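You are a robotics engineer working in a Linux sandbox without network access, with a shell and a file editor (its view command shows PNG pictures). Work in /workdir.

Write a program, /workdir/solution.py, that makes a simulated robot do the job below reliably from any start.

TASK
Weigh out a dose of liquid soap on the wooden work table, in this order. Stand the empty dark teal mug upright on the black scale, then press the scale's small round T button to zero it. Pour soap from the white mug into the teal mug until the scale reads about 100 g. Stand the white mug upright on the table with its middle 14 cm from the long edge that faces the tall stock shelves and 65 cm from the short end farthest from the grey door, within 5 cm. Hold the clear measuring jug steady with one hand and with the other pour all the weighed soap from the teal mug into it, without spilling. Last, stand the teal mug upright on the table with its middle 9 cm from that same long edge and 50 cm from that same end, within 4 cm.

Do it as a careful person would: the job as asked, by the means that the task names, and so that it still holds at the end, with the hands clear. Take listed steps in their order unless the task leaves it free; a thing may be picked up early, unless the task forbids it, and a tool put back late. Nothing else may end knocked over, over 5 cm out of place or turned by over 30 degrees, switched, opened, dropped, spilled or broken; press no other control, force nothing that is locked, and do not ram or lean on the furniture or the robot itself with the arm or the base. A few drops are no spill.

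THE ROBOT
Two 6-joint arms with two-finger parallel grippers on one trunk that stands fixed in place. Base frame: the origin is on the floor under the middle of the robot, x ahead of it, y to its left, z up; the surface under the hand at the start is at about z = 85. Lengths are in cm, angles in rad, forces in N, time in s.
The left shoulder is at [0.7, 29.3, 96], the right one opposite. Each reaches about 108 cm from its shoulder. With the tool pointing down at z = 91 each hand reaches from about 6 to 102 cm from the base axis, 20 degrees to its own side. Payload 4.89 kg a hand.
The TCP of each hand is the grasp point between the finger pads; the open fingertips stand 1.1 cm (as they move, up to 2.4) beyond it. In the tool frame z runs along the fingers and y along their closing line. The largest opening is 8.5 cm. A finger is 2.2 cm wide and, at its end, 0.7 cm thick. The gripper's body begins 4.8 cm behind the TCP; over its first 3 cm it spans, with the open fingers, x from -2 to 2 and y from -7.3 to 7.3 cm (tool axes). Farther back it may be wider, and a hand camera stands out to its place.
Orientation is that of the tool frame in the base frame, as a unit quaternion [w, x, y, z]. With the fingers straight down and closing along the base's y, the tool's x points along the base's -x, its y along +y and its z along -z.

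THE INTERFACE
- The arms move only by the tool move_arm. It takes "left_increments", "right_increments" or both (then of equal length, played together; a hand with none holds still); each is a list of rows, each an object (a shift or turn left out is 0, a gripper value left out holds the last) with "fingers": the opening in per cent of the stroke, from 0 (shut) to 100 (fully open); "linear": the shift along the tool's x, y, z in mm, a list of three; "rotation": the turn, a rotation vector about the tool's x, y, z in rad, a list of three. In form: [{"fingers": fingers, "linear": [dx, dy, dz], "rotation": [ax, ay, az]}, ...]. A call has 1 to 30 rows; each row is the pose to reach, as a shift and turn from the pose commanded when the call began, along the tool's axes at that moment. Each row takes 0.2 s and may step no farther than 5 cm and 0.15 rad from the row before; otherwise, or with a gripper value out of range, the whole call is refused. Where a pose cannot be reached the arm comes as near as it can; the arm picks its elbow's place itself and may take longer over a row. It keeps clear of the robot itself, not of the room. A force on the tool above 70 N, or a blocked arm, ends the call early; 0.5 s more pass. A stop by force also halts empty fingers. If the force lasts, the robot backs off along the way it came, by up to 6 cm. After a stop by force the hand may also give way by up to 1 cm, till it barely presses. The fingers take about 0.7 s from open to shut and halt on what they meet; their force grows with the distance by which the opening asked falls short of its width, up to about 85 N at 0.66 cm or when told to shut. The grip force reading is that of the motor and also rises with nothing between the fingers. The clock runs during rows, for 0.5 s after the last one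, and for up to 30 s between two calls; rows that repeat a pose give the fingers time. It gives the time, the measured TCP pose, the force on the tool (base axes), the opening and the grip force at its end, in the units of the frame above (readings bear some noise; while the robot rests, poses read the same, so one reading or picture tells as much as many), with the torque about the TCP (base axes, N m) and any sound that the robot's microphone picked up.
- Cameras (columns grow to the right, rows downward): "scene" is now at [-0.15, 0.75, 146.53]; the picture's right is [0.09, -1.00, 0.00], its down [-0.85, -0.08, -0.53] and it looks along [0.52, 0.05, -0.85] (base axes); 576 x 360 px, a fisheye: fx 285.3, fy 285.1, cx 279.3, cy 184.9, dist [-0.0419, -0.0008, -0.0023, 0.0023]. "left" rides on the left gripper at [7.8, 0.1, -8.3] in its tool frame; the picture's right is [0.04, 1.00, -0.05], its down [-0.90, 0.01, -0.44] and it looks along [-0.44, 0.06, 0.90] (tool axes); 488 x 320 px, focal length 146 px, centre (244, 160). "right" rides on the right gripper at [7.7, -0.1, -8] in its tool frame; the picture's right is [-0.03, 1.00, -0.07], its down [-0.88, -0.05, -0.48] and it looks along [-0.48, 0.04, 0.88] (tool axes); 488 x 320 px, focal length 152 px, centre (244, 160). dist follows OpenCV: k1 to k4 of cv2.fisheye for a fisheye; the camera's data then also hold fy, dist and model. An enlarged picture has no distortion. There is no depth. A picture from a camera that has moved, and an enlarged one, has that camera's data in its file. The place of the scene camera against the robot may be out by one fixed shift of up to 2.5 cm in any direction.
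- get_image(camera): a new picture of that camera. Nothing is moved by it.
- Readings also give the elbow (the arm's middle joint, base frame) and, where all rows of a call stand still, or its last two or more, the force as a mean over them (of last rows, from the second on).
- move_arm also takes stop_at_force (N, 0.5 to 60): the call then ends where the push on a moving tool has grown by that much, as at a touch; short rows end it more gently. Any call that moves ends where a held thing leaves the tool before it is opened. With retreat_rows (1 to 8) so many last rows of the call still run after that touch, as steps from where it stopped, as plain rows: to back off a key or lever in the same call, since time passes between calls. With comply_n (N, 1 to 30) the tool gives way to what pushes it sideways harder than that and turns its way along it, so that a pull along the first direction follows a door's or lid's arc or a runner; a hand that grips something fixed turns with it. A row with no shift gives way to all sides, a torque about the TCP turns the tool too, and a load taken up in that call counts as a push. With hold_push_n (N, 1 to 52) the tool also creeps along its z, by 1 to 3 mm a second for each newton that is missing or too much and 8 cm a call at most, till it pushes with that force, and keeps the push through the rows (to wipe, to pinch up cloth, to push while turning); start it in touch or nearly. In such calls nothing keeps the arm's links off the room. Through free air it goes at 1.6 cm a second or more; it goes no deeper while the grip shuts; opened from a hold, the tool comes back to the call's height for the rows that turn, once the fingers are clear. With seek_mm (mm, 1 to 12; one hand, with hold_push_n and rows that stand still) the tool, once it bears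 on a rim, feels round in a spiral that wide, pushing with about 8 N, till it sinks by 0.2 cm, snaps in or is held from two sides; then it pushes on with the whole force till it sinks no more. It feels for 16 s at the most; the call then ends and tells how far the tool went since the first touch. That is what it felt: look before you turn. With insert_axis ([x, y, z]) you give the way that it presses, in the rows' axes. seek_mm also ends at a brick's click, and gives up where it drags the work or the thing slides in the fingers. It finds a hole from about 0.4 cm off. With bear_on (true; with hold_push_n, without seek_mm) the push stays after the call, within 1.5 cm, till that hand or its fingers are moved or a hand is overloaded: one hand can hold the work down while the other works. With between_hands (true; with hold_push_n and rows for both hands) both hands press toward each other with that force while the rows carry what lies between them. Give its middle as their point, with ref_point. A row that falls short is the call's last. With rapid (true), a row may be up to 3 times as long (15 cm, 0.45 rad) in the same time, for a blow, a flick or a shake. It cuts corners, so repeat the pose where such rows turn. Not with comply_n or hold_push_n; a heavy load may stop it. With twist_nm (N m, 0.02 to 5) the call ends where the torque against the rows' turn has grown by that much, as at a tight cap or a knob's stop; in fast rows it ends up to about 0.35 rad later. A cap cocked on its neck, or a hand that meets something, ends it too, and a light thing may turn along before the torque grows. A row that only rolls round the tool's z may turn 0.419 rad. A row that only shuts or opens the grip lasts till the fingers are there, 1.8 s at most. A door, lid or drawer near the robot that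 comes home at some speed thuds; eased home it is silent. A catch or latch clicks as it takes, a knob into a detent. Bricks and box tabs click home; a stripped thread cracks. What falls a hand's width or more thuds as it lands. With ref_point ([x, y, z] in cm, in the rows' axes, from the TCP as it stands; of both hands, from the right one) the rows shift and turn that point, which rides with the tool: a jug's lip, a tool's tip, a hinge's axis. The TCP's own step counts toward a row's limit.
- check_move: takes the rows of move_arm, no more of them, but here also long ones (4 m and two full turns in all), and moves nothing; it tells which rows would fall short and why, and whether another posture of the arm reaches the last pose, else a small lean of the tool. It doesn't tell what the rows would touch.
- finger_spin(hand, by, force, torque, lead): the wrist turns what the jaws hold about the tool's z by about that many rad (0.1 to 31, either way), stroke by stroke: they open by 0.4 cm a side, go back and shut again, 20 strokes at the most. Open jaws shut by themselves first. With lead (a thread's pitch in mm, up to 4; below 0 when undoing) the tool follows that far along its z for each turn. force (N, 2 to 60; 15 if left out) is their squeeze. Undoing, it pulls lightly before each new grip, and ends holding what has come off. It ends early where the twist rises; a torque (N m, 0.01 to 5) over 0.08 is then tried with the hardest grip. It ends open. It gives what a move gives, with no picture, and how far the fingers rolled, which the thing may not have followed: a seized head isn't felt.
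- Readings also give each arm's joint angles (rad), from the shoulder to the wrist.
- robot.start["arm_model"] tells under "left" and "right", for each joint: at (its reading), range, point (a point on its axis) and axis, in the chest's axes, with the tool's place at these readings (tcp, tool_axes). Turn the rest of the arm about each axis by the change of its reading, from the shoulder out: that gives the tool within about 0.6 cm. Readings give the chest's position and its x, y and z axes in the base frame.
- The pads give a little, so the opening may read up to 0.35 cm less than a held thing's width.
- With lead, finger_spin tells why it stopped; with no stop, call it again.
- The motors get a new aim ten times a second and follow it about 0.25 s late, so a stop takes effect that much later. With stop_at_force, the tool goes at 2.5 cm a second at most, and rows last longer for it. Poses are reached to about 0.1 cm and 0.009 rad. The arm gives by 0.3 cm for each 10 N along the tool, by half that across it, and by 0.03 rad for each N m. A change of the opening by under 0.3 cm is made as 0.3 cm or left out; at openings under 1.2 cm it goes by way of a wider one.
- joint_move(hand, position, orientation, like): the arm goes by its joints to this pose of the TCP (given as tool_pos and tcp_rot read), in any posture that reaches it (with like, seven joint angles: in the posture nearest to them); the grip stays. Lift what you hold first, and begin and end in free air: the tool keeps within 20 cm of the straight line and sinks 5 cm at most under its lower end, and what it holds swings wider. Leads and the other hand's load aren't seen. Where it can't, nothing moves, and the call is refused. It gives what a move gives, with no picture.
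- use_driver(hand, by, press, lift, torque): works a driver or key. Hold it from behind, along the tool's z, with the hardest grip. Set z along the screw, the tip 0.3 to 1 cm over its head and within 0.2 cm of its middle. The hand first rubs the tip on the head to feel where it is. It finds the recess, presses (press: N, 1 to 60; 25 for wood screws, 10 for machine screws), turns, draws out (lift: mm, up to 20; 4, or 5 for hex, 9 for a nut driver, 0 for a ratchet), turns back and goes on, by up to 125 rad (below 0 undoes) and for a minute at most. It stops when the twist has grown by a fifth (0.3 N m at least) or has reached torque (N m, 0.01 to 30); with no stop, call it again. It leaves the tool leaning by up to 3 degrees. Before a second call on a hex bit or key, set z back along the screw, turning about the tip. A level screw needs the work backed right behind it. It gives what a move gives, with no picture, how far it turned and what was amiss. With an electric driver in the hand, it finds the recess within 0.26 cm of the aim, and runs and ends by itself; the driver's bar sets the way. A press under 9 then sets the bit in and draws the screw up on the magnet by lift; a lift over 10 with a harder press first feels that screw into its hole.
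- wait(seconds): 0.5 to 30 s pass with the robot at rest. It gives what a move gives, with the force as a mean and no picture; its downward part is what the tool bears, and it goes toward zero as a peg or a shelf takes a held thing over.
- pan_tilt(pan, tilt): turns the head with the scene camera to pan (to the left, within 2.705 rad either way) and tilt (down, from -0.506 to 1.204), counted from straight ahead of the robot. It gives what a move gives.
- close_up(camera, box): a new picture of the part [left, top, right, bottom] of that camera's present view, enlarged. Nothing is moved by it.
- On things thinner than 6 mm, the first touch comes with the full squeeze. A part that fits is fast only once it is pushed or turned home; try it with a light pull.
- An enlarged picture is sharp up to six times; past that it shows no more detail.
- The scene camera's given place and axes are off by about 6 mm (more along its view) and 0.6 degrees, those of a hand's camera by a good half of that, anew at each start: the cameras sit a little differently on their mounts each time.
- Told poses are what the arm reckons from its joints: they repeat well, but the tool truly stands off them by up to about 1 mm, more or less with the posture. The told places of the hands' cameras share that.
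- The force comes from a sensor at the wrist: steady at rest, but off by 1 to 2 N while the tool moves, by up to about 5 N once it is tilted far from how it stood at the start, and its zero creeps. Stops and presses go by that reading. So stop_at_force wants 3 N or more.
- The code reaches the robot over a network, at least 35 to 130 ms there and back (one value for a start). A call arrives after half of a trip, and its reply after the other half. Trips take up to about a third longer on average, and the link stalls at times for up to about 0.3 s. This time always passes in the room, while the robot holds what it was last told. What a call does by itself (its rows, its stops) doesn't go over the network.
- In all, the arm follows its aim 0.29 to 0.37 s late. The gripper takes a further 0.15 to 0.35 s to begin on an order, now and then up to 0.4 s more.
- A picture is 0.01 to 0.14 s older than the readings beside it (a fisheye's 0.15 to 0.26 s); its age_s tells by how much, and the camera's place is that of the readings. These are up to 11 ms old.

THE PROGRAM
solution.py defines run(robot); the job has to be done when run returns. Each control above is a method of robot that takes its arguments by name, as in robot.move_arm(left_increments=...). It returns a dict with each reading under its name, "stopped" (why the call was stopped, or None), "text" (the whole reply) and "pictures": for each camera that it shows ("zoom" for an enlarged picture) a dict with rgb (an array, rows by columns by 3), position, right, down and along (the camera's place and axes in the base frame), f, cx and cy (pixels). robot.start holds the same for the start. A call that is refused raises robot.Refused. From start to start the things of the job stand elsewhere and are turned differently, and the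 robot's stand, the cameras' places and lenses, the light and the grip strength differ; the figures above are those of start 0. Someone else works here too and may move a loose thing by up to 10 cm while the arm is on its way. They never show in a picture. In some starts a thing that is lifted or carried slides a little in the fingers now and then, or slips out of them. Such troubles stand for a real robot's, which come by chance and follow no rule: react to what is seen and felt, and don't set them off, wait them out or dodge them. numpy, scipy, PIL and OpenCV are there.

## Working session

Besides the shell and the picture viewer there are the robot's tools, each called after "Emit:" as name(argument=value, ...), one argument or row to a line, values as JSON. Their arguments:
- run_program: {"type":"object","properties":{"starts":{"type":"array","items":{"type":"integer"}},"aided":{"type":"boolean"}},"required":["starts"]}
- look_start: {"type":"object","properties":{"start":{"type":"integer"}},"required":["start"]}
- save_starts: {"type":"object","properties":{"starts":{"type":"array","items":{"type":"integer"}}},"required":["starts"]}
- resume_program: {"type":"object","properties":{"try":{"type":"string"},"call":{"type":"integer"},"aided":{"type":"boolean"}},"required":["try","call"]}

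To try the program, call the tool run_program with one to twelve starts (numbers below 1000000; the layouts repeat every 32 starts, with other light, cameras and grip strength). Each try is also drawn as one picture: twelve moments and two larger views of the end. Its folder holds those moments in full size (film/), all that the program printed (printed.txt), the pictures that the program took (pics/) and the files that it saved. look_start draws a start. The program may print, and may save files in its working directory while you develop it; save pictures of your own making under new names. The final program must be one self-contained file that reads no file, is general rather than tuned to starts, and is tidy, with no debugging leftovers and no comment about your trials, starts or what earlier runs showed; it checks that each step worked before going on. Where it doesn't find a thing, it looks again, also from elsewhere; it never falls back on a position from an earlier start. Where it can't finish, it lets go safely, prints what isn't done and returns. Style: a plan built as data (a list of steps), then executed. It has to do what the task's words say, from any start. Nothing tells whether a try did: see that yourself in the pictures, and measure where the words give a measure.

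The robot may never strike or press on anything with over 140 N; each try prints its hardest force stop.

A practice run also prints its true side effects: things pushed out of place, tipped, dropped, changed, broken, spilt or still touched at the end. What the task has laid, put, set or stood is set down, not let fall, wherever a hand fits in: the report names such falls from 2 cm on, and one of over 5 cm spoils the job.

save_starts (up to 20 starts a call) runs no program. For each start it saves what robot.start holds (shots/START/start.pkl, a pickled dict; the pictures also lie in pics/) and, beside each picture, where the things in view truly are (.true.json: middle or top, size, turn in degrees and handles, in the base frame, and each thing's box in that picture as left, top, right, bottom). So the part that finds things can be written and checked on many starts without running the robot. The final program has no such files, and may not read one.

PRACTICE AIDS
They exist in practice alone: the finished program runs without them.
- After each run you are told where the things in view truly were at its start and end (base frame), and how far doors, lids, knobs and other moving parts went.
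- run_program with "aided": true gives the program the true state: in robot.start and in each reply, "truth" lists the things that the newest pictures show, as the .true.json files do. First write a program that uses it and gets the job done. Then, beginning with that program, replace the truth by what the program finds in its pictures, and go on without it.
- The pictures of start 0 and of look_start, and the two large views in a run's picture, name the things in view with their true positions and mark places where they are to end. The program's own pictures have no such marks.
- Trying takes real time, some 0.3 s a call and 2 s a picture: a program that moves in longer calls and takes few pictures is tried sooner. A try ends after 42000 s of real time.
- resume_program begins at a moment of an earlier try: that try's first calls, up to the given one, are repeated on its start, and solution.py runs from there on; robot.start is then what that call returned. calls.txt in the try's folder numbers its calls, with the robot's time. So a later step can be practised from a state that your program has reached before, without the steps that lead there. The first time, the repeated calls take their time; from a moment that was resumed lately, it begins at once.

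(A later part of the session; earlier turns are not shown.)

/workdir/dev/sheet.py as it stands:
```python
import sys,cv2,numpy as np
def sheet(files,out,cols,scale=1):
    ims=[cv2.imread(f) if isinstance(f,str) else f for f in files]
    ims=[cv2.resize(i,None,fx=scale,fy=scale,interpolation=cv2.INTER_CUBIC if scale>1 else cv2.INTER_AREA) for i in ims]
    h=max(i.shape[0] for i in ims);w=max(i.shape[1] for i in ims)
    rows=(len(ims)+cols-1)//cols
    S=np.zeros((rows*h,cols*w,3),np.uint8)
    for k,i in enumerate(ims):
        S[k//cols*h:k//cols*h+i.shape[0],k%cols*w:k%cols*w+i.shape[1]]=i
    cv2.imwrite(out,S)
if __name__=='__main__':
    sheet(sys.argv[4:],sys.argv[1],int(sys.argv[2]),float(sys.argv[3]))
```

Emit:
run_program(
  starts=[0],
  aided=true,
)

```text
start 0: the program ran to its end; ended at 15 s after 18 calls; force stops 0; side effects: none; picture: runs/003_start0/film.png
truly, at the start (base frame, cm): tooth mug middle [85.9, 6.0, 89.9], turned 46.0 degrees; table scale pan top [66.1, -1.6, 86.8], turned 173.0 degrees; tooth mug middle [100.9, -11.9, 89.9], turned -68.0 degrees; work table top [128.6, -4.7, 85.0], turned 176.0 degrees; measuring jug middle [44.5, 1.5, 92.2], turned -70.0 degrees
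truly, at the end (base frame, cm): tooth mug middle [85.9, 6.0, 89.9], turned 46.0 degrees; table scale pan top [66.1, -1.6, 86.8], turned 173.0 degrees; table scale tare button middle [61.9, 9.4, 86.9], slid to -0.0 (shut 0.0, open 0.2); tooth mug middle [100.9, -11.9, 89.9], turned -68.0 degrees; work table top [128.6, -4.7, 85.0], turned 176.0 degrees; measuring jug middle [44.5, 1.5, 92.2], turned -70.0 degrees; face cream lid middle [82.4, -18.7, 89.0], turned 176.0 degrees; water softener tap middle [85.6, -39.7, 108.5], turned to 0.0 degrees (shut 0.0, open 90.0); guest shampoo flip top middle [75.4, -22.6, 92.8], turned to -0.0 degrees (shut 0.0, open 150.0); face cream jar middle [82.4, -18.7, 87.1], turned 176.0 degrees; laundry token middle [103.2, -19.2, 85.1], turned 176.0 degrees; nail brush middle [39.3, -9.3, 86.6], turned 122.0 degrees; guest shampoo bottle middle [75.4, -22.7, 88.6], turned 170.0 degrees; table scale middle [66.3, 0.1, 85.9], turned 173.0 degrees; laundry token middle [106.7, -18.4, 85.1], turned 172.0 degrees; blue cleaning cloth middle [60.1, -19.2, 85.1], its own corners [[68.5, -12.5, 85.1], [53.8, -11.0, 85.1], [51.9, -25.6, 85.1], [66.6, -27.1, 85.1]], 100% lying open
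truly, parts that move: table scale tare button slides from 0 (shut) to 2 (open) mm: -0 at the start, -0 to -0 on the way, -0 at the end; guest shampoo flip top turns from 0 (shut) to 150 (open) degrees: -0 at the start, -0 to -0 on the way, -0 at the end; water softener tap turns from 0 (shut) to 90 (open) degrees: 0 at the start, 0 to 0 on the way, 0 at the end
truth': [{'name': 'tooth mug', 'centre': [85.9, 6.0, 89.9], 'size': [7.4, 7.0, 9.8], 'yaw': 46.0, 'tilt': 0, 'foot_top_z': [85.0, 94.8]}, {'name': 'table scale pan', 'top': [66.1, -1.6, 86.8], 'size': [14.6, 14.0], 'yaw': 173.0}, {'name': 'table scale tare button', 'centre': [61.9, 9.4, 86.9], 'handles': [[61.9, 9.4, 87.0]], 'moves': 'slides', 'axis': [0.0, 0.0, -1.0], 'now': -0.0, 'shut_open': [0.0, 0.2]}, {'name': 'tooth mug', 'centre': [100.9, -11.9, 89.9], 'size': [7.4, 7.0, 9.8], 'yaw': -68.0, 'tilt': 0, 'foot_top_z': [85.0, 94.8]}, {'name': 'work table', 'top': [128.6, -4.7, 85.0], 'size': [170.0, 22.0], 'yaw': 176.0}, {'name': 'measuring jug', 'centre': [44.5, 1.5, 92.2], 'size': [17.3, 12.0, 14.5], 'yaw': -70.0, 'tilt': 0, 'foot_top_z': [85.0, 99.5], 'handles': [[47.3, -6.0, 93.0]]}, {'name': 'face cream lid', 'centre': [82.4, -18.7, 89.0], 'size': [5.4, 5.4, 1.3], 'yaw': 176.0, 'tilt': 0, 'foot_top_z': [88.3, 89.6]}, {'name': 'water softener tap', 'centre': [85.6, -39.7, 108.5], 'handles': [[85.6, -39.7, 108.6]], 'moves': 'turns', 'axis': [0.0, 0.0, 1.0], 'pivot': [85.6, -39.7, 108.0], 'now': 0.0, 'shut_open': [0.0, 90.0]}, {'name': 'guest shampoo flip top', 'centre': [75.4, -22.6, 92.8], 'handles': [[75.6, -21.5, 93.0]], 'moves': 'turns', 'axis': [0.98, -0.18, 0.0], 'pivot': [75.2, -23.8, 92.4], 'now': -0.0, 'shut_open': [0.0, 150.0]}, {'name': 'face cream jar', 'centre': [82.4, -18.7, 87.1], 'size': [5.6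, 5.3, 4.3], 'yaw': 176.0, 'tilt': 0, 'foot_top_z': [85.0, 89.3]}, {'name': 'laundry token', 'centre': [103.2, -19.2, 85.1], 'size': [2.4, 2.4, 0.2], 'yaw': 176.0, 'tilt': 0, 'foot_top_z': [85.0, 85.2]}, {'name': 'nail brush', 'centre': [39.3, -9.3, 86.6], 'size': [9.2, 3.5, 3.2], 'yaw': 122.0, 'tilt': 0, 'foot_top_z': [85.0, 88.2]}, {'name': 'guest shampoo bottle', 'centre': [75.4, -22.7, 88.6], 'size': [3.3, 3.3, 7.3], 'yaw': 170.0, 'tilt': 0, 'foot_top_z': [85.0, 92.3]}, {'name': 'table scale', 'centre': [66.3, 0.1, 85.9], 'size': [17.0, 22.0, 1.8], 'yaw': 173.0, 'tilt': 0, 'foot_top_z': [85.0, 86.8]}, {'name': 'laundry token', 'centre': [106.7, -18.4, 85.1], 'size': [2.4, 2.4, 0.2], 'yaw': 172.0, 'tilt': 0, 'foot_top_z': [85.0, 85.2]}, {'name': 'blue cleaning cloth', 'centre': [60.1, -19.2, 85.1], 'corners': [[66.6, -27.1, 85.1], [68.5, -12.5, 85.1], [53.8, -11.0, 85.1], [51.9, -25.6, 85.1]], 'top_z': 85.3, 'own_corners': [[68.5, -12.5, 85.1], [53.8, -11.0, 85.1], [51.9, -25.6, 85.1], [66.6, -27.1, 85.1]], 'lies_open': 1.0}], 'pictures': {}}
```

```bash
cd /workdir; ls runs/003_start0 runs/003_start0/pics runs/003_start0/film; cat runs/003_start0/calls.txt; head -c 2500 runs/003_start0/printed.txt; echo; tail -n 1 runs/003_start0/printed.txt | head -c 700
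```

```text
runs/003_start0:
calls.txt
film
film.png
log.pkl
pics
printed.txt
solution.py

runs/003_start0/film:
00_0s.png
01_0s.png
02_5s.png
03_5s.png
04_5s.png
05_5s.png
06_5s.png
07_12s.png
08_12s.png
09_12s.png
10_15s.png
11_15s.png

runs/003_start0/pics:
000_left.json
000_left.png
000_right.json
000_right.png
000_scene.json
000_scene.png
005_scene.json
005_scene.png
006_zoom.json
006_zoom.png
007_zoom.json
007_zoom.png
008_zoom.json
008_zoom.png
009_zoom.json
009_zoom.png
011_left.json
011_left.png
012_zoom.json
012_zoom.png
016_zoom.json
016_zoom.png
018_right.json
018_right.png
1 2.1 s joint_move
2 4.1 s joint_move
3 5.4 s pan_tilt
4 5.4 s get_image
5 5.5 s close_up
6 5.6 s close_up
7 5.7 s close_up
8 5.8 s close_up
9 8.1 s joint_move
10 8.2 s get_image
11 8.3 s close_up
12 9.8 s move_arm
13 11.6 s joint_move
14 11.7 s close_up
15 14.1 s joint_move
16 14.2 s get_image
17 15.3 s wait
18 15.4 s check_move
time_s: 2.1
left_tool_pos: [35.71, 15.07, 128.04]
left_tcp_rot: [0.0, 0.0, 1.0, 0.0]
left_force: [0.1, 0.6, 0.1]
left_moment: [-0.09, 0.02, 0.0]
left_gripper_width: 8.51
left_finger_force: 0.1
left_joint angles: [0.394, -0.204, 0.0, 1.391, 1.189, 1.571, 0.394]
left_elbow: [-2.2, 44.71, 137.61]
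right_tool_pos: [35.0, -45.0, 125.03]
right_tcp_rot: [0.0, 0.0, 1.0, 0.001]
right_force: [-0.3, 0.3, 0.2]
right_moment: [-0.04, -0.04, -0.01]
right_gripper_width: 8.51
right_finger_force: 0.0
right_joint angles: [-0.583, -0.49, 0.0, 1.648, 1.157, 1.569, -0.583]
right_elbow: [-10.3, -30.4, 133.47]
chest position: [-0.0, -0.01, 95.98]
chest axes: [[1.0, -0.0001, 0.0], [0.0001, 1.0, 0.0], [0.0, 0.0, 1.0]]
head pan, tilt: [0.089, 1.018] []
--
time_s: 4.1
left_tool_pos: [34.97, 44.99, 124.97]
left_tcp_rot: [0.001, 0.0, 1.0, -0.002]
left_force: [0.4, -0.6, 0.1]
left_moment: [0.1, 0.05, 0.01]
left_gripper_width: 8.51
left_finger_force: 0.0
left_joint angles: [-0.585, -0.492, 0.0, 1.649, 1.157, 1.567, -0.585]
left_elbow: [-10.43, 30.3, 133.5]
right_tool_pos: [34.99, -45.0, 124.99]
right_tcp_rot: [0.0, -0.001, 1.0, 0.0]
right_force: [0.2, 0.2, 0.6]
right_moment: [-0.02, 0.02, 0.0]
right_gripper_width: 8.51
right_finger_force: 0.0
right_joint angles: [-0.581, -0.49, 0.0, 1.649, 1.159, 1.571, -0.581]
right_elbow: [-10.42, -30.4, 133.51]
chest position: [-0.0, -0.01, 95.98]
chest axes: [[1.0, 0.0001, 0.0], [-0.0001, 1.0, 0.0], [0.0, 0.0, 1.0]]
head pan, tilt: [0.089, 1.018] []
--
time_s: 5.4
left_tool_pos: [34.97, 44.99, 124.98]
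left_tcp_rot: [0.0, 0.0, 1.0, 0.0]
left_force: [0.2, -0.3, 0.0]
left_moment: [0.05, 0.01, 0.02]
left_gripper_width: 8.51
left_finger_force: 0.0
left_joint angles: [-0.581, -0.492, 0.0, 1.649, 1.159, 1.571, -0.581]
left_elbow: [-10.41, 30.4, 133.5]
right_tool_pos: [34.98, -45.0, 124.98]
right_tcp_rot: [0.0, -0.001, 1.0, 0.0]
right_force: [0.2, 0.1, 0.5]
right_moment: [0.0, 0.04, 0.01]
right_gripper_width: 8.51
right_finger_force: 0.0
right_joint angles: [-0.581, -0.49, 0.0, 1.649, 1.159, 1.571, -0.581]
right_elbow: [-10.42, -30.4, 133.51]
chest position: [-0.0, -0.01, 95.98]
chest axes: [[1.0, 0.0, 0.0], [0.0, 1.0, 0.0], [0.0, 0.0, 1.0]]
head pan, tilt: [0.0, 0.75] []
--
taken ['scene']
--
2.06 times; it has an f, cx and cy of its own ['zoom']
--
5.90 times; it has an f, cx and cy of its own ['zoom']
--
5.70 times; it has an f, cx and cy of its own ['zoom']
--
4.28 times; it has an f, cx and cy of its own ['zoom']
--
time_s: 8.1
left_tool_pos: [69.98, 7.9
{'stopped': None, 'text': 'right hand would fall short: row 1 (row 1: joint 3 at its end (1 is at the shoulder); short by 6.8 cm and 0.0 rad; no clear posture reaches the last pose from here)', 'right hand would fall short': 'row 1 (row 1: joint 3 at its end (1 is at the shoulder); short by 6.8 cm and 0.0 rad; no clear posture reaches the last pose from here)', 'truth': [{'name': 'tooth mug', 'centre': [85.9, 6.0, 89.9], 'size': [7.4, 7.0, 9.8], 'yaw': 46.0, 'tilt': 0, 'foot_top_z': [85.0, 94.8]}, {'name': 'table scale pan', 'top': [66.1, -1.6, 86.8], 'size': [14.6, 14.0], 'yaw': 173.0}, {'name': 'table scale tare button', 'centre': [61.9, 9.4, 86.9], 'handles': [[61.9, 9.4, 87.0]], 'moves':
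```

View /workdir/runs/003_start0/film.png

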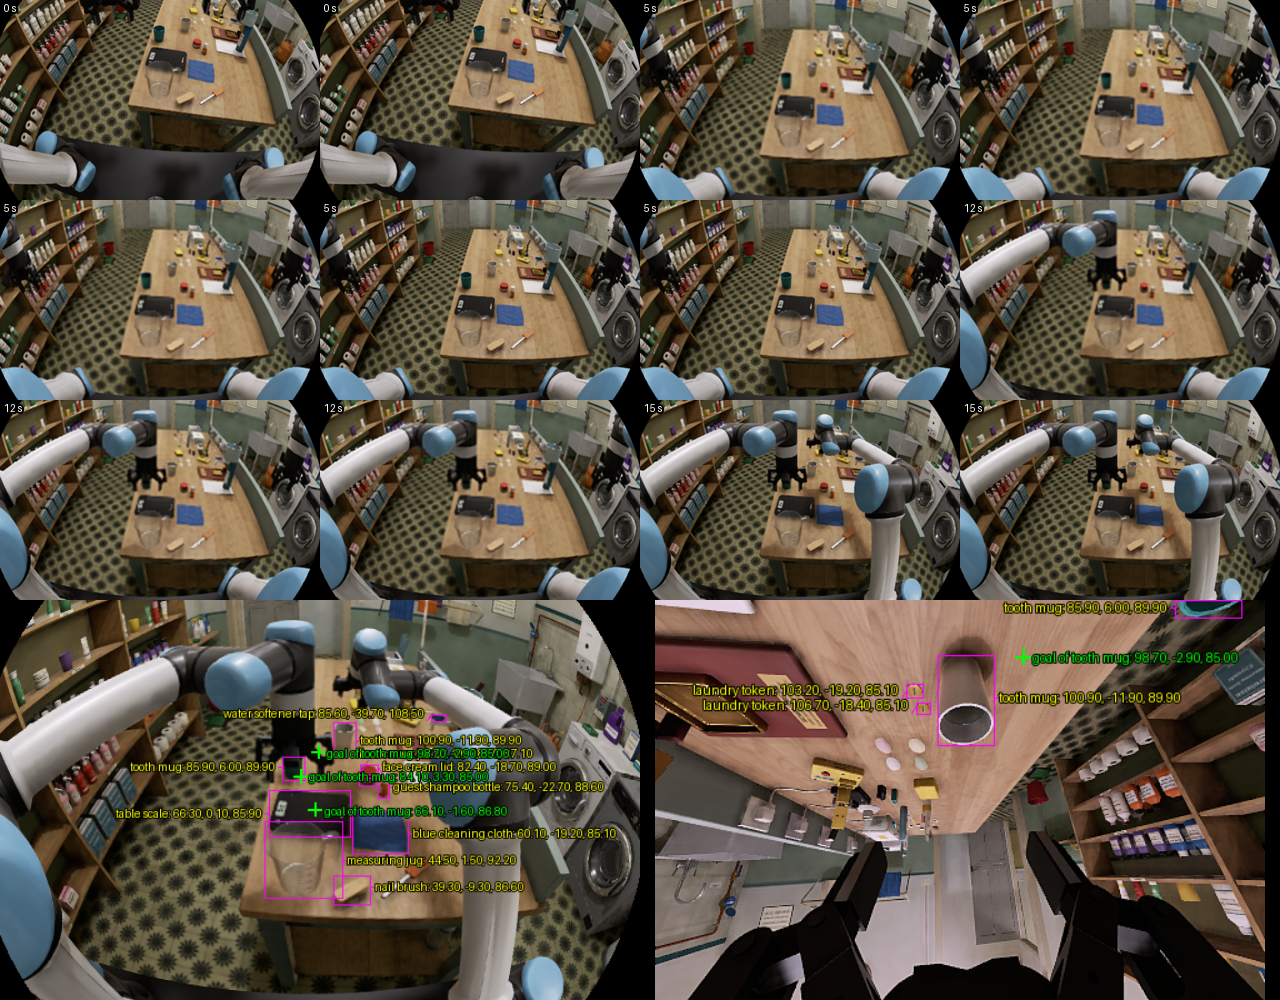

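```bash
cd /workdir; P=runs/003_start0/pics; cat $P/007_zoom.json $P/012_zoom.json; python3 -c "
import cv2
for n in ('006','007','008','009','012','016'): print(cv2.imread('$P/'+n+'_zoom.png').shape)"; python3 dev/sheet.py pics/a.png 2 1.3 $P/00{6,7,8,9}_zoom.png;  python3 dev/sheet.py pics/b.png 2 1.4 $P/011_left.png $P/012_zoom.png $P/016_zoom.png $P/018_right.png
```

```text
{"position": [1.95, 0.01, 149.09], "right": [0.0004, -1.0, 0.0], "down": [-0.6818, -0.0003, -0.7315], "along": [0.7315, 0.0003, -0.6818], "f": 1683.1, "cx": 295.8, "cy": 317.8, "age_s": 0.227}{"position": [62.15, 8.15, 110.34], "right": [-0.0358, 0.9983, 0.0468], "down": [0.8987, 0.0117, 0.4384], "along": [0.437, 0.0578, -0.8976], "f": 292.2, "cx": 244.0, "cy": 240.0, "age_s": 0.045}(576, 576, 3)
(576, 576, 3)
(576, 576, 3)
(576, 576, 3)
(320, 488, 3)
(320, 488, 3)
```

View /workdir/pics/a.png

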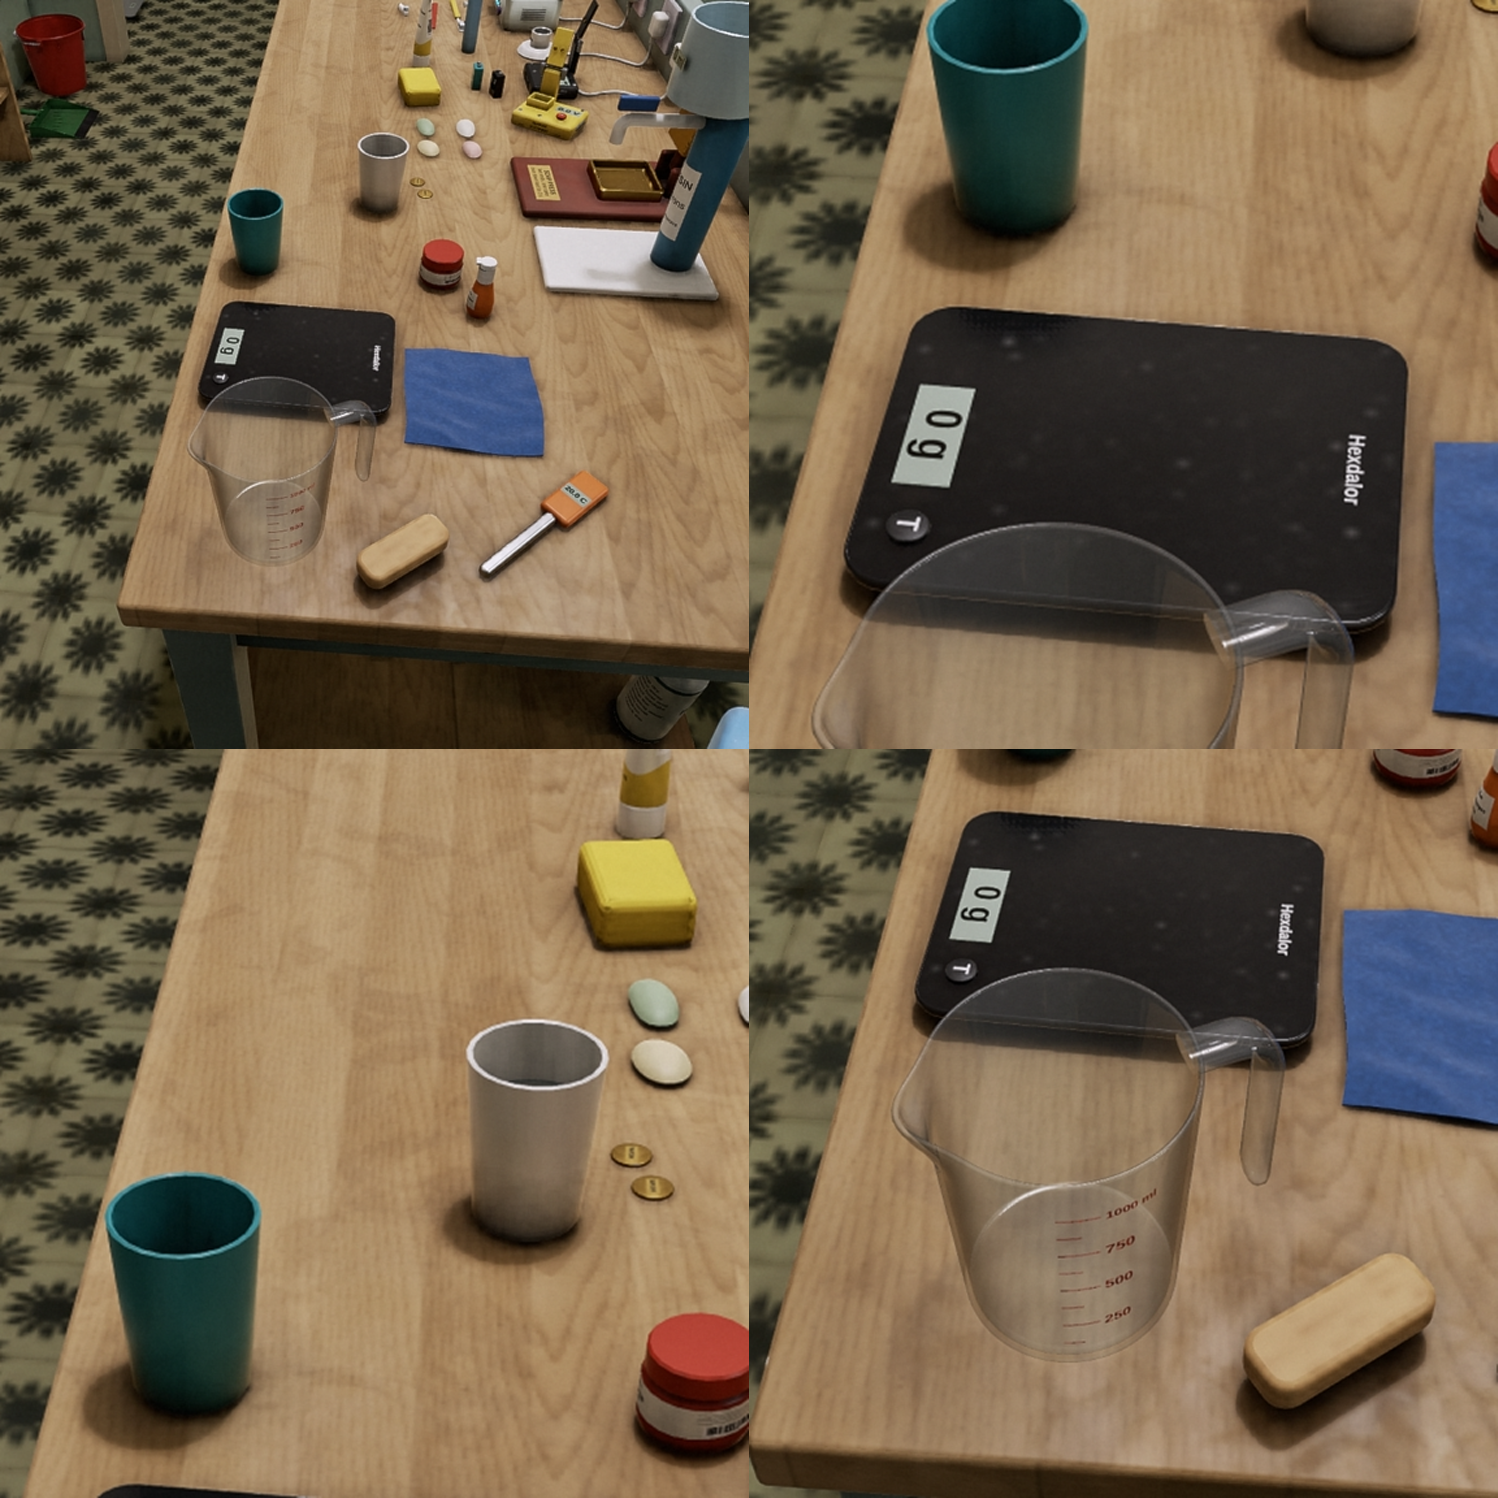

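View /workdir/pics/b.png

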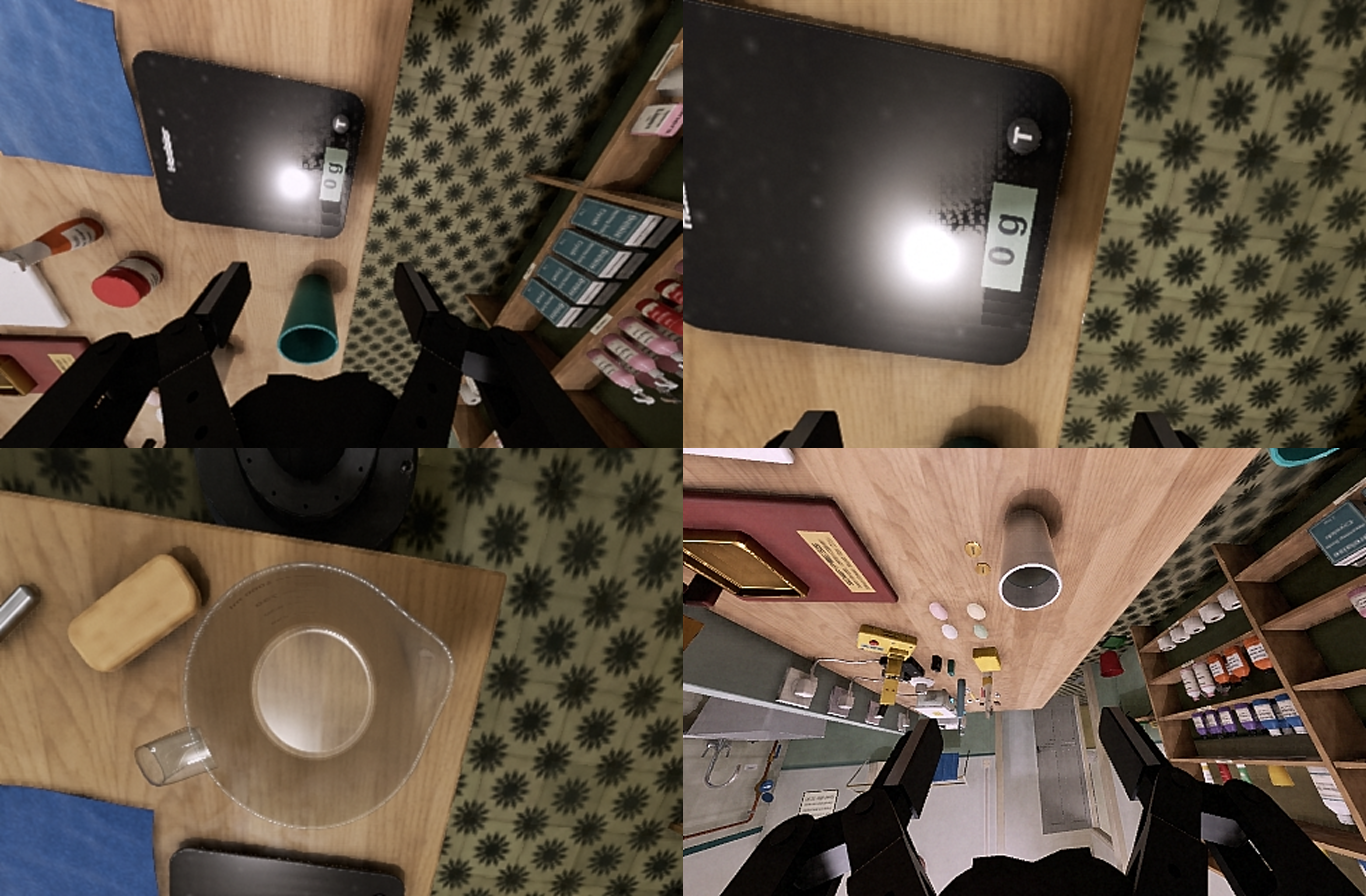

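```bash
cd /workdir; mkdir -p dev/exp; cat > dev/exp/base.py <<'E'
import math, pickle
import numpy as np, cv2
from scipy.spatial.transform import Rotation
UP=np.array([0,0,1.0])
def turn(v): return Rotation.from_rotvec(np.asarray(v,float)).as_matrix()
def rotvec(R): return Rotation.from_matrix(R).as_rotvec()
def rx(a): return turn([a,0,0])
def ry(a): return turn([0,a,0])
def rz(a): return turn([0,0,a])
def pose(p,R):
    T=np.eye(4);T[:3,:3]=R;T[:3,3]=p;return T
DOWN=np.diag([-1.,1,-1]); M=np.diag([1.,-1,1,1])
BASE=np.array([6,-42,96.]); L1,L2,D4,D5,D6=42.5,39.2,13.4,10.0,24.2
LO=np.array([-2.967,-1.658,0.035,-1.152,-2.967,-3.054]);HI=np.array([2.967,1.955,2.862,4.765,2.967,3.054])
def fk(hand,q):
    A=rz(q[0]); th=q[1]+q[2]-q[3]
    R=A@ry(th)@rx(np.pi/2-q[4])@rz(-q[5])@DOWN
    p=BASE+A@(ry(q[1])@[0,0,L1]+ry(q[1]+q[2])@[0,0,L2]+[0,D4,0]+ry(th)@[D5,0,0])+D6*R[:,2]
    T=pose(p,R)
    return M@T@M if hand=='left' else T
def ik(hand,T,flip=1):
    if hand=='left': T=M@T@M
    R=T[:3,:3]; w=T[:3,3]-D6*R[:,2]-BASE
    r=math.hypot(w[0],w[1]); q1=math.atan2(w[1],w[0])-math.asin(D4/r)
    B=rz(-q1)@R@DOWN; z=B[:,2]
    q5=flip*math.acos(-z[1]); th=math.atan2(flip*z[0],flip*z[2])
    C=(ry(th)@rx(np.pi/2-q5)).T@B; q6=-math.atan2(C[1,0],C[0,0])
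    a=math.sqrt(r*r-D4*D4)-D5*math.cos(th); b=w[2]+D5*math.sin(th)
    c=(a*a+b*b-L1*L1-L2*L2)/(2*L1*L2)
    if abs(c)>1: return None
    q3=math.acos(c); q2=math.atan2(a,b)-math.atan2(L2*math.sin(q3),L1+L2*c)
    q4=(q2+q3-th+1.335)%(2*np.pi)-1.335
    return np.array([q1,q2,q3,q4,q5,q6])
def aim(yaw,pitch):
    return rz(math.radians(yaw))@ry(math.radians(pitch))@np.array([[0,0,1],[0,-1,0],[1,0,0.]])
class Bot:
    def __init__(s,robot): s.r=robot; s.st=dict(robot.start); s.log=[]; s.truth={}; s.note(robot.start)
    def note(s,r):
        s.st.update(r); return r
    def T(s,h):
        w,x,y,z=s.st[h+'_tcp_rot']; return pose(s.st[h+'_tool_pos'],Rotation.from_quat([x,y,z,w]).as_matrix())
    def q(s,h): return np.delete(s.st[h+'_joint angles'],2)
    def rows(s,h,Ts,fingers=None,base=None,**kw):
        for i in range(0,len(Ts),30):
            B=np.linalg.inv(s.T(h) if base is None else base); rows=[]
            for T in Ts[i:i+30]:
                D=B@T; row={'linear':(D[:3,3]*10).tolist(),'rotation':rotvec(D[:3,:3]).tolist()}
                if fingers is not None: row['fingers']=fingers
                rows.append(row)
            base=T
            r=s.note(s.r.move_arm(**{h+'_increments':rows},**kw))
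            if r['stopped']: print('STOP',r['stopped']); break
        return r
    def line(s,h,T,v=2.5,w=0.1,**kw):
        A=s.T(h); d=T[:3,3]-A[:3,3]; rv=rotvec(T[:3,:3]@A[:3,:3].T)
        n=max(1,math.ceil(1.5*max(np.linalg.norm(d)/v,np.linalg.norm(rv)/w)))
        u=np.arange(1,n+1)/n; u=u*u*(3-2*u)
        return s.rows(h,[pose(A[:3,3]+k*d,turn(k*rv)@A[:3,:3]) for k in u],**kw)
    def joints(s,h,T,flip=1,**kw):
        a=s.q(h); b=ik(h,T,flip); assert b is not None and (b>LO).all() and (b<HI).all(),b
        P=[fk(h,a+(b-a)*k) for k in np.linspace(0,1,41)]
        m=max(max(np.linalg.norm(x[:3,3]-y[:3,3])/4,np.linalg.norm(rotvec(x[:3,:3].T@y[:3,:3]))/0.13) for x,y in zip(P,P[1:]))
        n=max(1,math.ceil(40*m))
        return s.rows(h,[fk(h,a+(b-a)*k/n) for k in range(1,n+1)],**kw)
    def pic(s,cam,tag,box=None):
        r=s.r.get_image(camera=cam) if box is None else s.r.close_up(camera=cam,box=[int(b) for b in box])
        s.note(r); p=dict(list(r['pictures'].values())[0]); p.update(tag=tag,cam=cam,st={k:v for k,v in s.st.items() if k not in('pictures','text')}); s.log.append(p); return p
    def show(s,h,tag=''):
        print(tag,s.st['time_s'],*[s.st[h+k] for k in('_tool_pos','_force','_moment','_gripper_width','_finger_force','_joint angles')])
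    def save(s): pickle.dump(s.log,open('log.pkl','wb'))
E
cat > /tmp/t.py <<'E'
import sys; sys.path.insert(0,'dev/exp')
from base import *
L=pickle.load(open('runs/003_start0/log.pkl','rb'))
print([k for k in L[3]])
for r in L:
    if 'left_tool_pos' in r:
        for h in('left','right'):
            q=np.delete(r[h+'_joint angles'],2); T=fk(h,q); w,x,y,z=r[h+'_tcp_rot']
            print(h,np.round(T[:3,3]-r[h+'_tool_pos'],2),np.round(rotvec(T[:3,:3].T@Rotation.from_quat([x,y,z,w]).as_matrix()),3),np.abs(ik(h,T)-q).max().round(5))
rng=np.random.default_rng(0)
for i in range(5):
    q=np.array([0.3,0.6,1.2,rng.uniform(-1,4),rng.uniform(-2.5,2.5),rng.uniform(-3,3)]); print(np.abs(ik('left',fk('left',q),np.sign(q[4]))-q).max())
np.set_printoptions(precision=2,suppress=True)
print(ik('left',pose([85.9,6,91],aim(-55,45))),ik('left',pose([66.1,-1.6,93],aim(-70,45))),ik('right',pose([100.9,-11.9,91],aim(30,45))),ik('right',pose([98.7,-2.9,91],aim(35,45))))
for t in (45,90,135): print(ik('right',pose([63,-5,103],aim(55,t))))
E
python3 /tmp/t.py
```

```text
['stopped', 'text', 'taken', 'truth', 'pictures']
left [0.04 0.06 0.08] [-0.001  0.002  0.   ] 0.0
right [ 0.01 -0.03 -0.01] [ 0.  0. -0.] 0.0
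left [0.   0.02 0.05] [ 0.001  0.    -0.   ] 0.0
right [ 0.03 -0.03 -0.  ] [-0.    -0.    -0.002] 0.0
left [0.   0.01 0.06] [0.001 0.002 0.   ] 0.0
right [ 0.04 -0.03  0.01] [-0.    -0.    -0.002] 0.0
left [-0.08 -0.04 -0.05] [ 0.001 -0.002 -0.   ] 0.0
right [ 0.06 -0.01 -0.  ] [-0. -0. -0.] 0.0
left [ 0.03  0.03 -0.  ] [-0.     0.001  0.   ] 0.0
right [ 0.05 -0.03 -0.  ] [-0. -0. -0.] 0.0
left [ 0.02 -0.03  0.04] [-0.001  0.002  0.   ] 0.0
right [ 0.06 -0.04  0.01] [-0.    -0.    -0.002] 0.0
left [-0.02 -0.04  0.1 ] [-0.001  0.002  0.   ] 0.0
right [-0.    0.    0.09] [0.002 0.001 0.   ] 0.0
left [-0.01 -0.   -0.01] [0. 0. 0.] 0.0
right [ 0.02 -0.05  0.06] [-0.001  0.002 -0.001] 0.0
4.440892098500626e-16
6.661338147750939e-16
8.881784197001252e-16
8.881784197001252e-16
4.440892098500626e-16
[0.12 0.83 1.33 2.76 1.02 2.47] [0.25 0.55 1.78 2.84 0.95 2.34] [0.1  1.1  0.84 2.68 1.28 2.83] [0.2  1.13 0.77 2.64 1.28 2.84]
[0.2  0.26 1.94 2.82 1.06 2.55]
[0.38 0.44 1.32 1.76 1.57 2.56]
[0.49 1.13 0.12 0.52 1.9  2.8 ]
```

```bash
cd /workdir; cat > dev/exp/e1.py <<'E'
def run(robot):
    b=Bot(robot)
    try: go(b)
    finally: b.save()
def go(b):
    teal=np.array([85.9,6,85]); white=np.array([100.9,-11.9,85]); pan=np.array([66.1,-1.6,86.8]); btn=np.array([61.9,9.4,87.0])
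    b.note(b.r.pan_tilt(pan=0,tilt=0.75))
    def d(y): return np.array([math.cos(math.radians(y)),math.sin(math.radians(y)),0])
    h='left'
    b.joints(h,pose([55,35,125],aim(-40,70)))
    b.joints('right',pose([50,-30,128],aim(40,70)))
    b.joints(h,pose(teal+UP*18-d(-55)*12,aim(-55,45))); b.pic(h,'teal far')
    b.line(h,pose(teal+UP*7-d(-55)*7,aim(-55,45))); b.pic(h,'teal near')
    b.line(h,pose(teal+UP*6,aim(-55,45))); b.pic(h,'teal at'); b.show(h,'at')
    b.rows(h,[b.T(h)]*2,fingers=70); b.show(h,'shut')
    b.line(h,pose(teal+UP*11,aim(-55,45))); b.pic(h,'teal held'); b.note(b.r.wait(seconds=1)); b.show(h,'lift')
    b.pic('scene','gripper',[170,60,300,190])
    b.line(h,pose(pan+UP*9,aim(-70,45)))
    b.line(h,pose(pan+UP*5.5,aim(-70,45)),v=0.3,stop_at_force=4); b.show(h,'down')
    b.rows(h,[b.T(h)]*2,fingers=100); b.show(h,'open')
    b.line(h,pose(pan+UP*9-d(-70)*9,aim(-70,45)))
    W=pose(btn+[4,12,9],aim(-85,30))
    b.line(h,W); b.pic(h,'watch'); b.pic('scene','disp',[215,150,311,210])
    b.line(h,pose(btn+UP*7,aim(-90,80)),fingers=0); b.pic(h,'over button')
    b.line(h,pose(btn+UP*1,aim(-90,80)),v=0.3,stop_at_force=6); b.show(h,'press'); b.pic('scene','disp',[215,150,311,210]); b.pic(h,'pressing')
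    b.line(h,pose(btn+UP*7,aim(-90,80)))
    b.line(h,W,fingers=100); b.pic(h,'watch')
    h='right'
    b.joints(h,pose(white+UP*20-d(32)*12,aim(32,45))); b.pic(h,'white far')
    b.line(h,pose(white+UP*8-d(32)*7,aim(32,45))); b.pic(h,'white near')
    b.line(h,pose(white+UP*6,aim(32,45))); b.pic(h,'white at'); b.note(b.r.wait(seconds=1)); b.show(h,'at')
    b.rows(h,[b.T(h)]*2,fingers=70); b.show(h,'shut')
    b.line(h,pose(white+UP*18-d(32)*3,aim(35,45)),v=1.5); b.pic(h,'white held'); b.note(b.r.wait(seconds=1)); b.show(h,'lift')
    b.line(h,pose(pan+UP*18-d(80)*9,aim(80,45)),v=2); b.pic(h,'white by'); b.pic('left','watch'); b.pic('scene','all')
E
cat dev/exp/base.py dev/exp/e1.py > solution.py
```

```text
(no output)
```

Emit:
run_program(
  starts=[0],
  aided=true,
)

```text
start 0: the program ran to its end; ended at 74 s after 44 calls; force stops 0; side effects: water beaker is still touched; picture: runs/004_start0/film.png
truly, at the start (base frame, cm): tooth mug middle [85.9, 6.0, 89.9], turned 46.0 degrees; table scale pan top [66.1, -1.6, 86.8], turned 173.0 degrees; tooth mug middle [100.9, -11.9, 89.9], turned -68.0 degrees; work table top [128.6, -4.7, 85.0], turned 176.0 degrees; measuring jug middle [44.5, 1.5, 92.2], turned -70.0 degrees
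truly, at the end (base frame, cm): tooth mug middle [66.3, -2.1, 91.7], turned 31.0 degrees; table scale pan top [66.1, -1.6, 86.8], turned 173.0 degrees; table scale tare button middle [61.9, 9.4, 86.9], slid to -0.0 (shut 0.0, open 0.2); tooth mug middle [64.7, -10.0, 102.4], turned -24.0 degrees; work table top [128.6, -4.7, 85.0], turned 176.0 degrees; measuring jug middle [44.5, 1.5, 92.2], turned -70.0 degrees; guest shampoo flip top middle [75.4, -22.6, 92.8], turned to -0.0 degrees (shut 0.0, open 150.0); table scale middle [66.3, 0.1, 85.9], turned 173.0 degrees; blue cleaning cloth middle [60.1, -19.2, 85.1], its own corners [[68.5, -12.5, 85.1], [53.8, -11.0, 85.1], [51.9, -25.6, 85.1], [66.6, -27.1, 85.1]], 100% lying open; guest shampoo bottle middle [75.4, -22.7, 88.6], turned 170.0 degrees; face cream lid middle [82.4, -18.7, 89.0], turned 176.0 degrees; face cream jar middle [82.4, -18.7, 87.1], turned 176.0 degrees; nail brush middle [39.3, -9.3, 86.6], turned 122.0 degrees; bath thermometer middle [43.1, -23.3, 85.6], turned -142.0 degrees; plasters drawer middle [65.8, -0.5, 72.4], slid to 0.0 (shut 0.0, open 27.2); water softener middle [85.3, -43.9, 101.7], turned 174.0 degrees
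truly, parts that move: water softener tap turns from 0 (shut) to 90 (open) degrees: 0 at the start, 0 to 0 on the way, -0 at the end; plasters drawer slides from 0 (shut) to 272 (open) mm: 0 at the start, 0 to 0 on the way, 0 at the end; guest shampoo flip top turns from 0 (shut) to 150 (open) degrees: -0 at the start, -0 to -0 on the way, -0 at the end; cloths drawer slides from 0 (shut) to 272 (open) mm: 0 at the start, 0 to 0 on the way, 0 at the end; table scale tare button slides from 0 (shut) to 2 (open) mm: -0 at the start, -0 to 0.5 on the way, -0 at the end
at 18.1 [85.84, 6.01, 91.07] [1.2, 2.9, 1.2] [-0.36, 0.08, -0.24] 8.51 0.1 [0.12, 0.831, 0.0, 1.335, 2.752, 1.019, 2.471]
shut 20.6 [85.84, 6.03, 91.11] [1.9, 2.2, 2.9] [-0.28, 0.06, -0.27] 6.84 82.5 [0.12, 0.831, 0.0, 1.339, 2.765, 1.019, 2.484]
lift 23.7 [85.91, 5.99, 95.91] [1.5, 2.2, -1.3] [-0.37, 0.09, -0.27] 6.84 82.8 [0.12, 0.771, 0.0, 1.307, 2.669, 1.014, 2.473]
STOP stopped in row 17 (left hand): the force on the tool changed by as much as was asked; the commanded pose now lies on the row's line, as far along as the tool got
down 31.1 [66.12, -1.62, 92.91] [1.4, 2.1, -0.7] [-0.32, 0.09, -0.23] 6.84 82.5 [0.246, 0.553, 0.0, 1.78, 2.845, 0.942, 2.334]
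open 32.6 [66.12, -1.62, 92.91] [2.2, 2.4, -0.3] [-0.32, 0.17, -0.31] 8.51 0.0 [0.246, 0.553, 0.0, 1.78, 2.845, 0.942, 2.334]
STOP stopped in row 24 (left hand): the force on the tool changed by as much as was asked; the commanded pose now lies on the row's line, as far along as the tool got
press 46.4 [61.87, 9.35, 89.54] [0.3, -0.3, 2.9] [0.1, 0.09, 0.0] 0.0 74.8 [0.257, 0.449, 0.0, 1.7, 2.196, 1.405, 1.833]
at 61.2 [100.91, -11.93, 91.16] [-1.0, -0.8, 4.0] [-0.07, 0.12, -0.01] 8.51 0.0 [0.096, 1.098, 0.0, 0.836, 2.672, 1.255, 2.806]
shut 63.1 [100.88, -11.92, 91.17] [0.0, -1.1, 3.9] [0.05, 0.15, 0.0] 6.88 71.5 [0.094, 1.096, 0.0, 0.836, 2.669, 1.253, 2.806]
lift 68.2 [98.45, -13.43, 102.85] [0.7, -0.1, -1.8] [-0.01, 0.08, 0.03] 6.92 75.3 [0.068, 0.913, 0.0, 0.878, 2.499, 1.196, 2.735]
```

```bash
cd /workdir; cat > dev/logsheet.py <<'E'
import sys,pickle,cv2,numpy as np
sys.path.insert(0,'dev')
from sheet import sheet
L=pickle.load(open(sys.argv[1]+'/log.pkl','rb'))
idx=eval(sys.argv[4]) if len(sys.argv)>4 else range(len(L))
ims=[]
for i in idx:
    im=np.ascontiguousarray(L[i]['rgb'][...,::-1])
    if im.shape[0]>330: im=cv2.resize(im,None,fx=min(320/im.shape[0],488/im.shape[1]),fy=min(320/im.shape[0],488/im.shape[1]),interpolation=cv2.INTER_AREA)
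    cv2.putText(im,f"{i} {L[i]['tag']}",(3,14),0,0.5,(0,255,255),1); ims.append(im)
sheet(ims,'pics/a.png',int(sys.argv[2]),float(sys.argv[3]))
E
python3 dev/logsheet.py runs/004_start0 4 0.9
```

```text
(no output)
```

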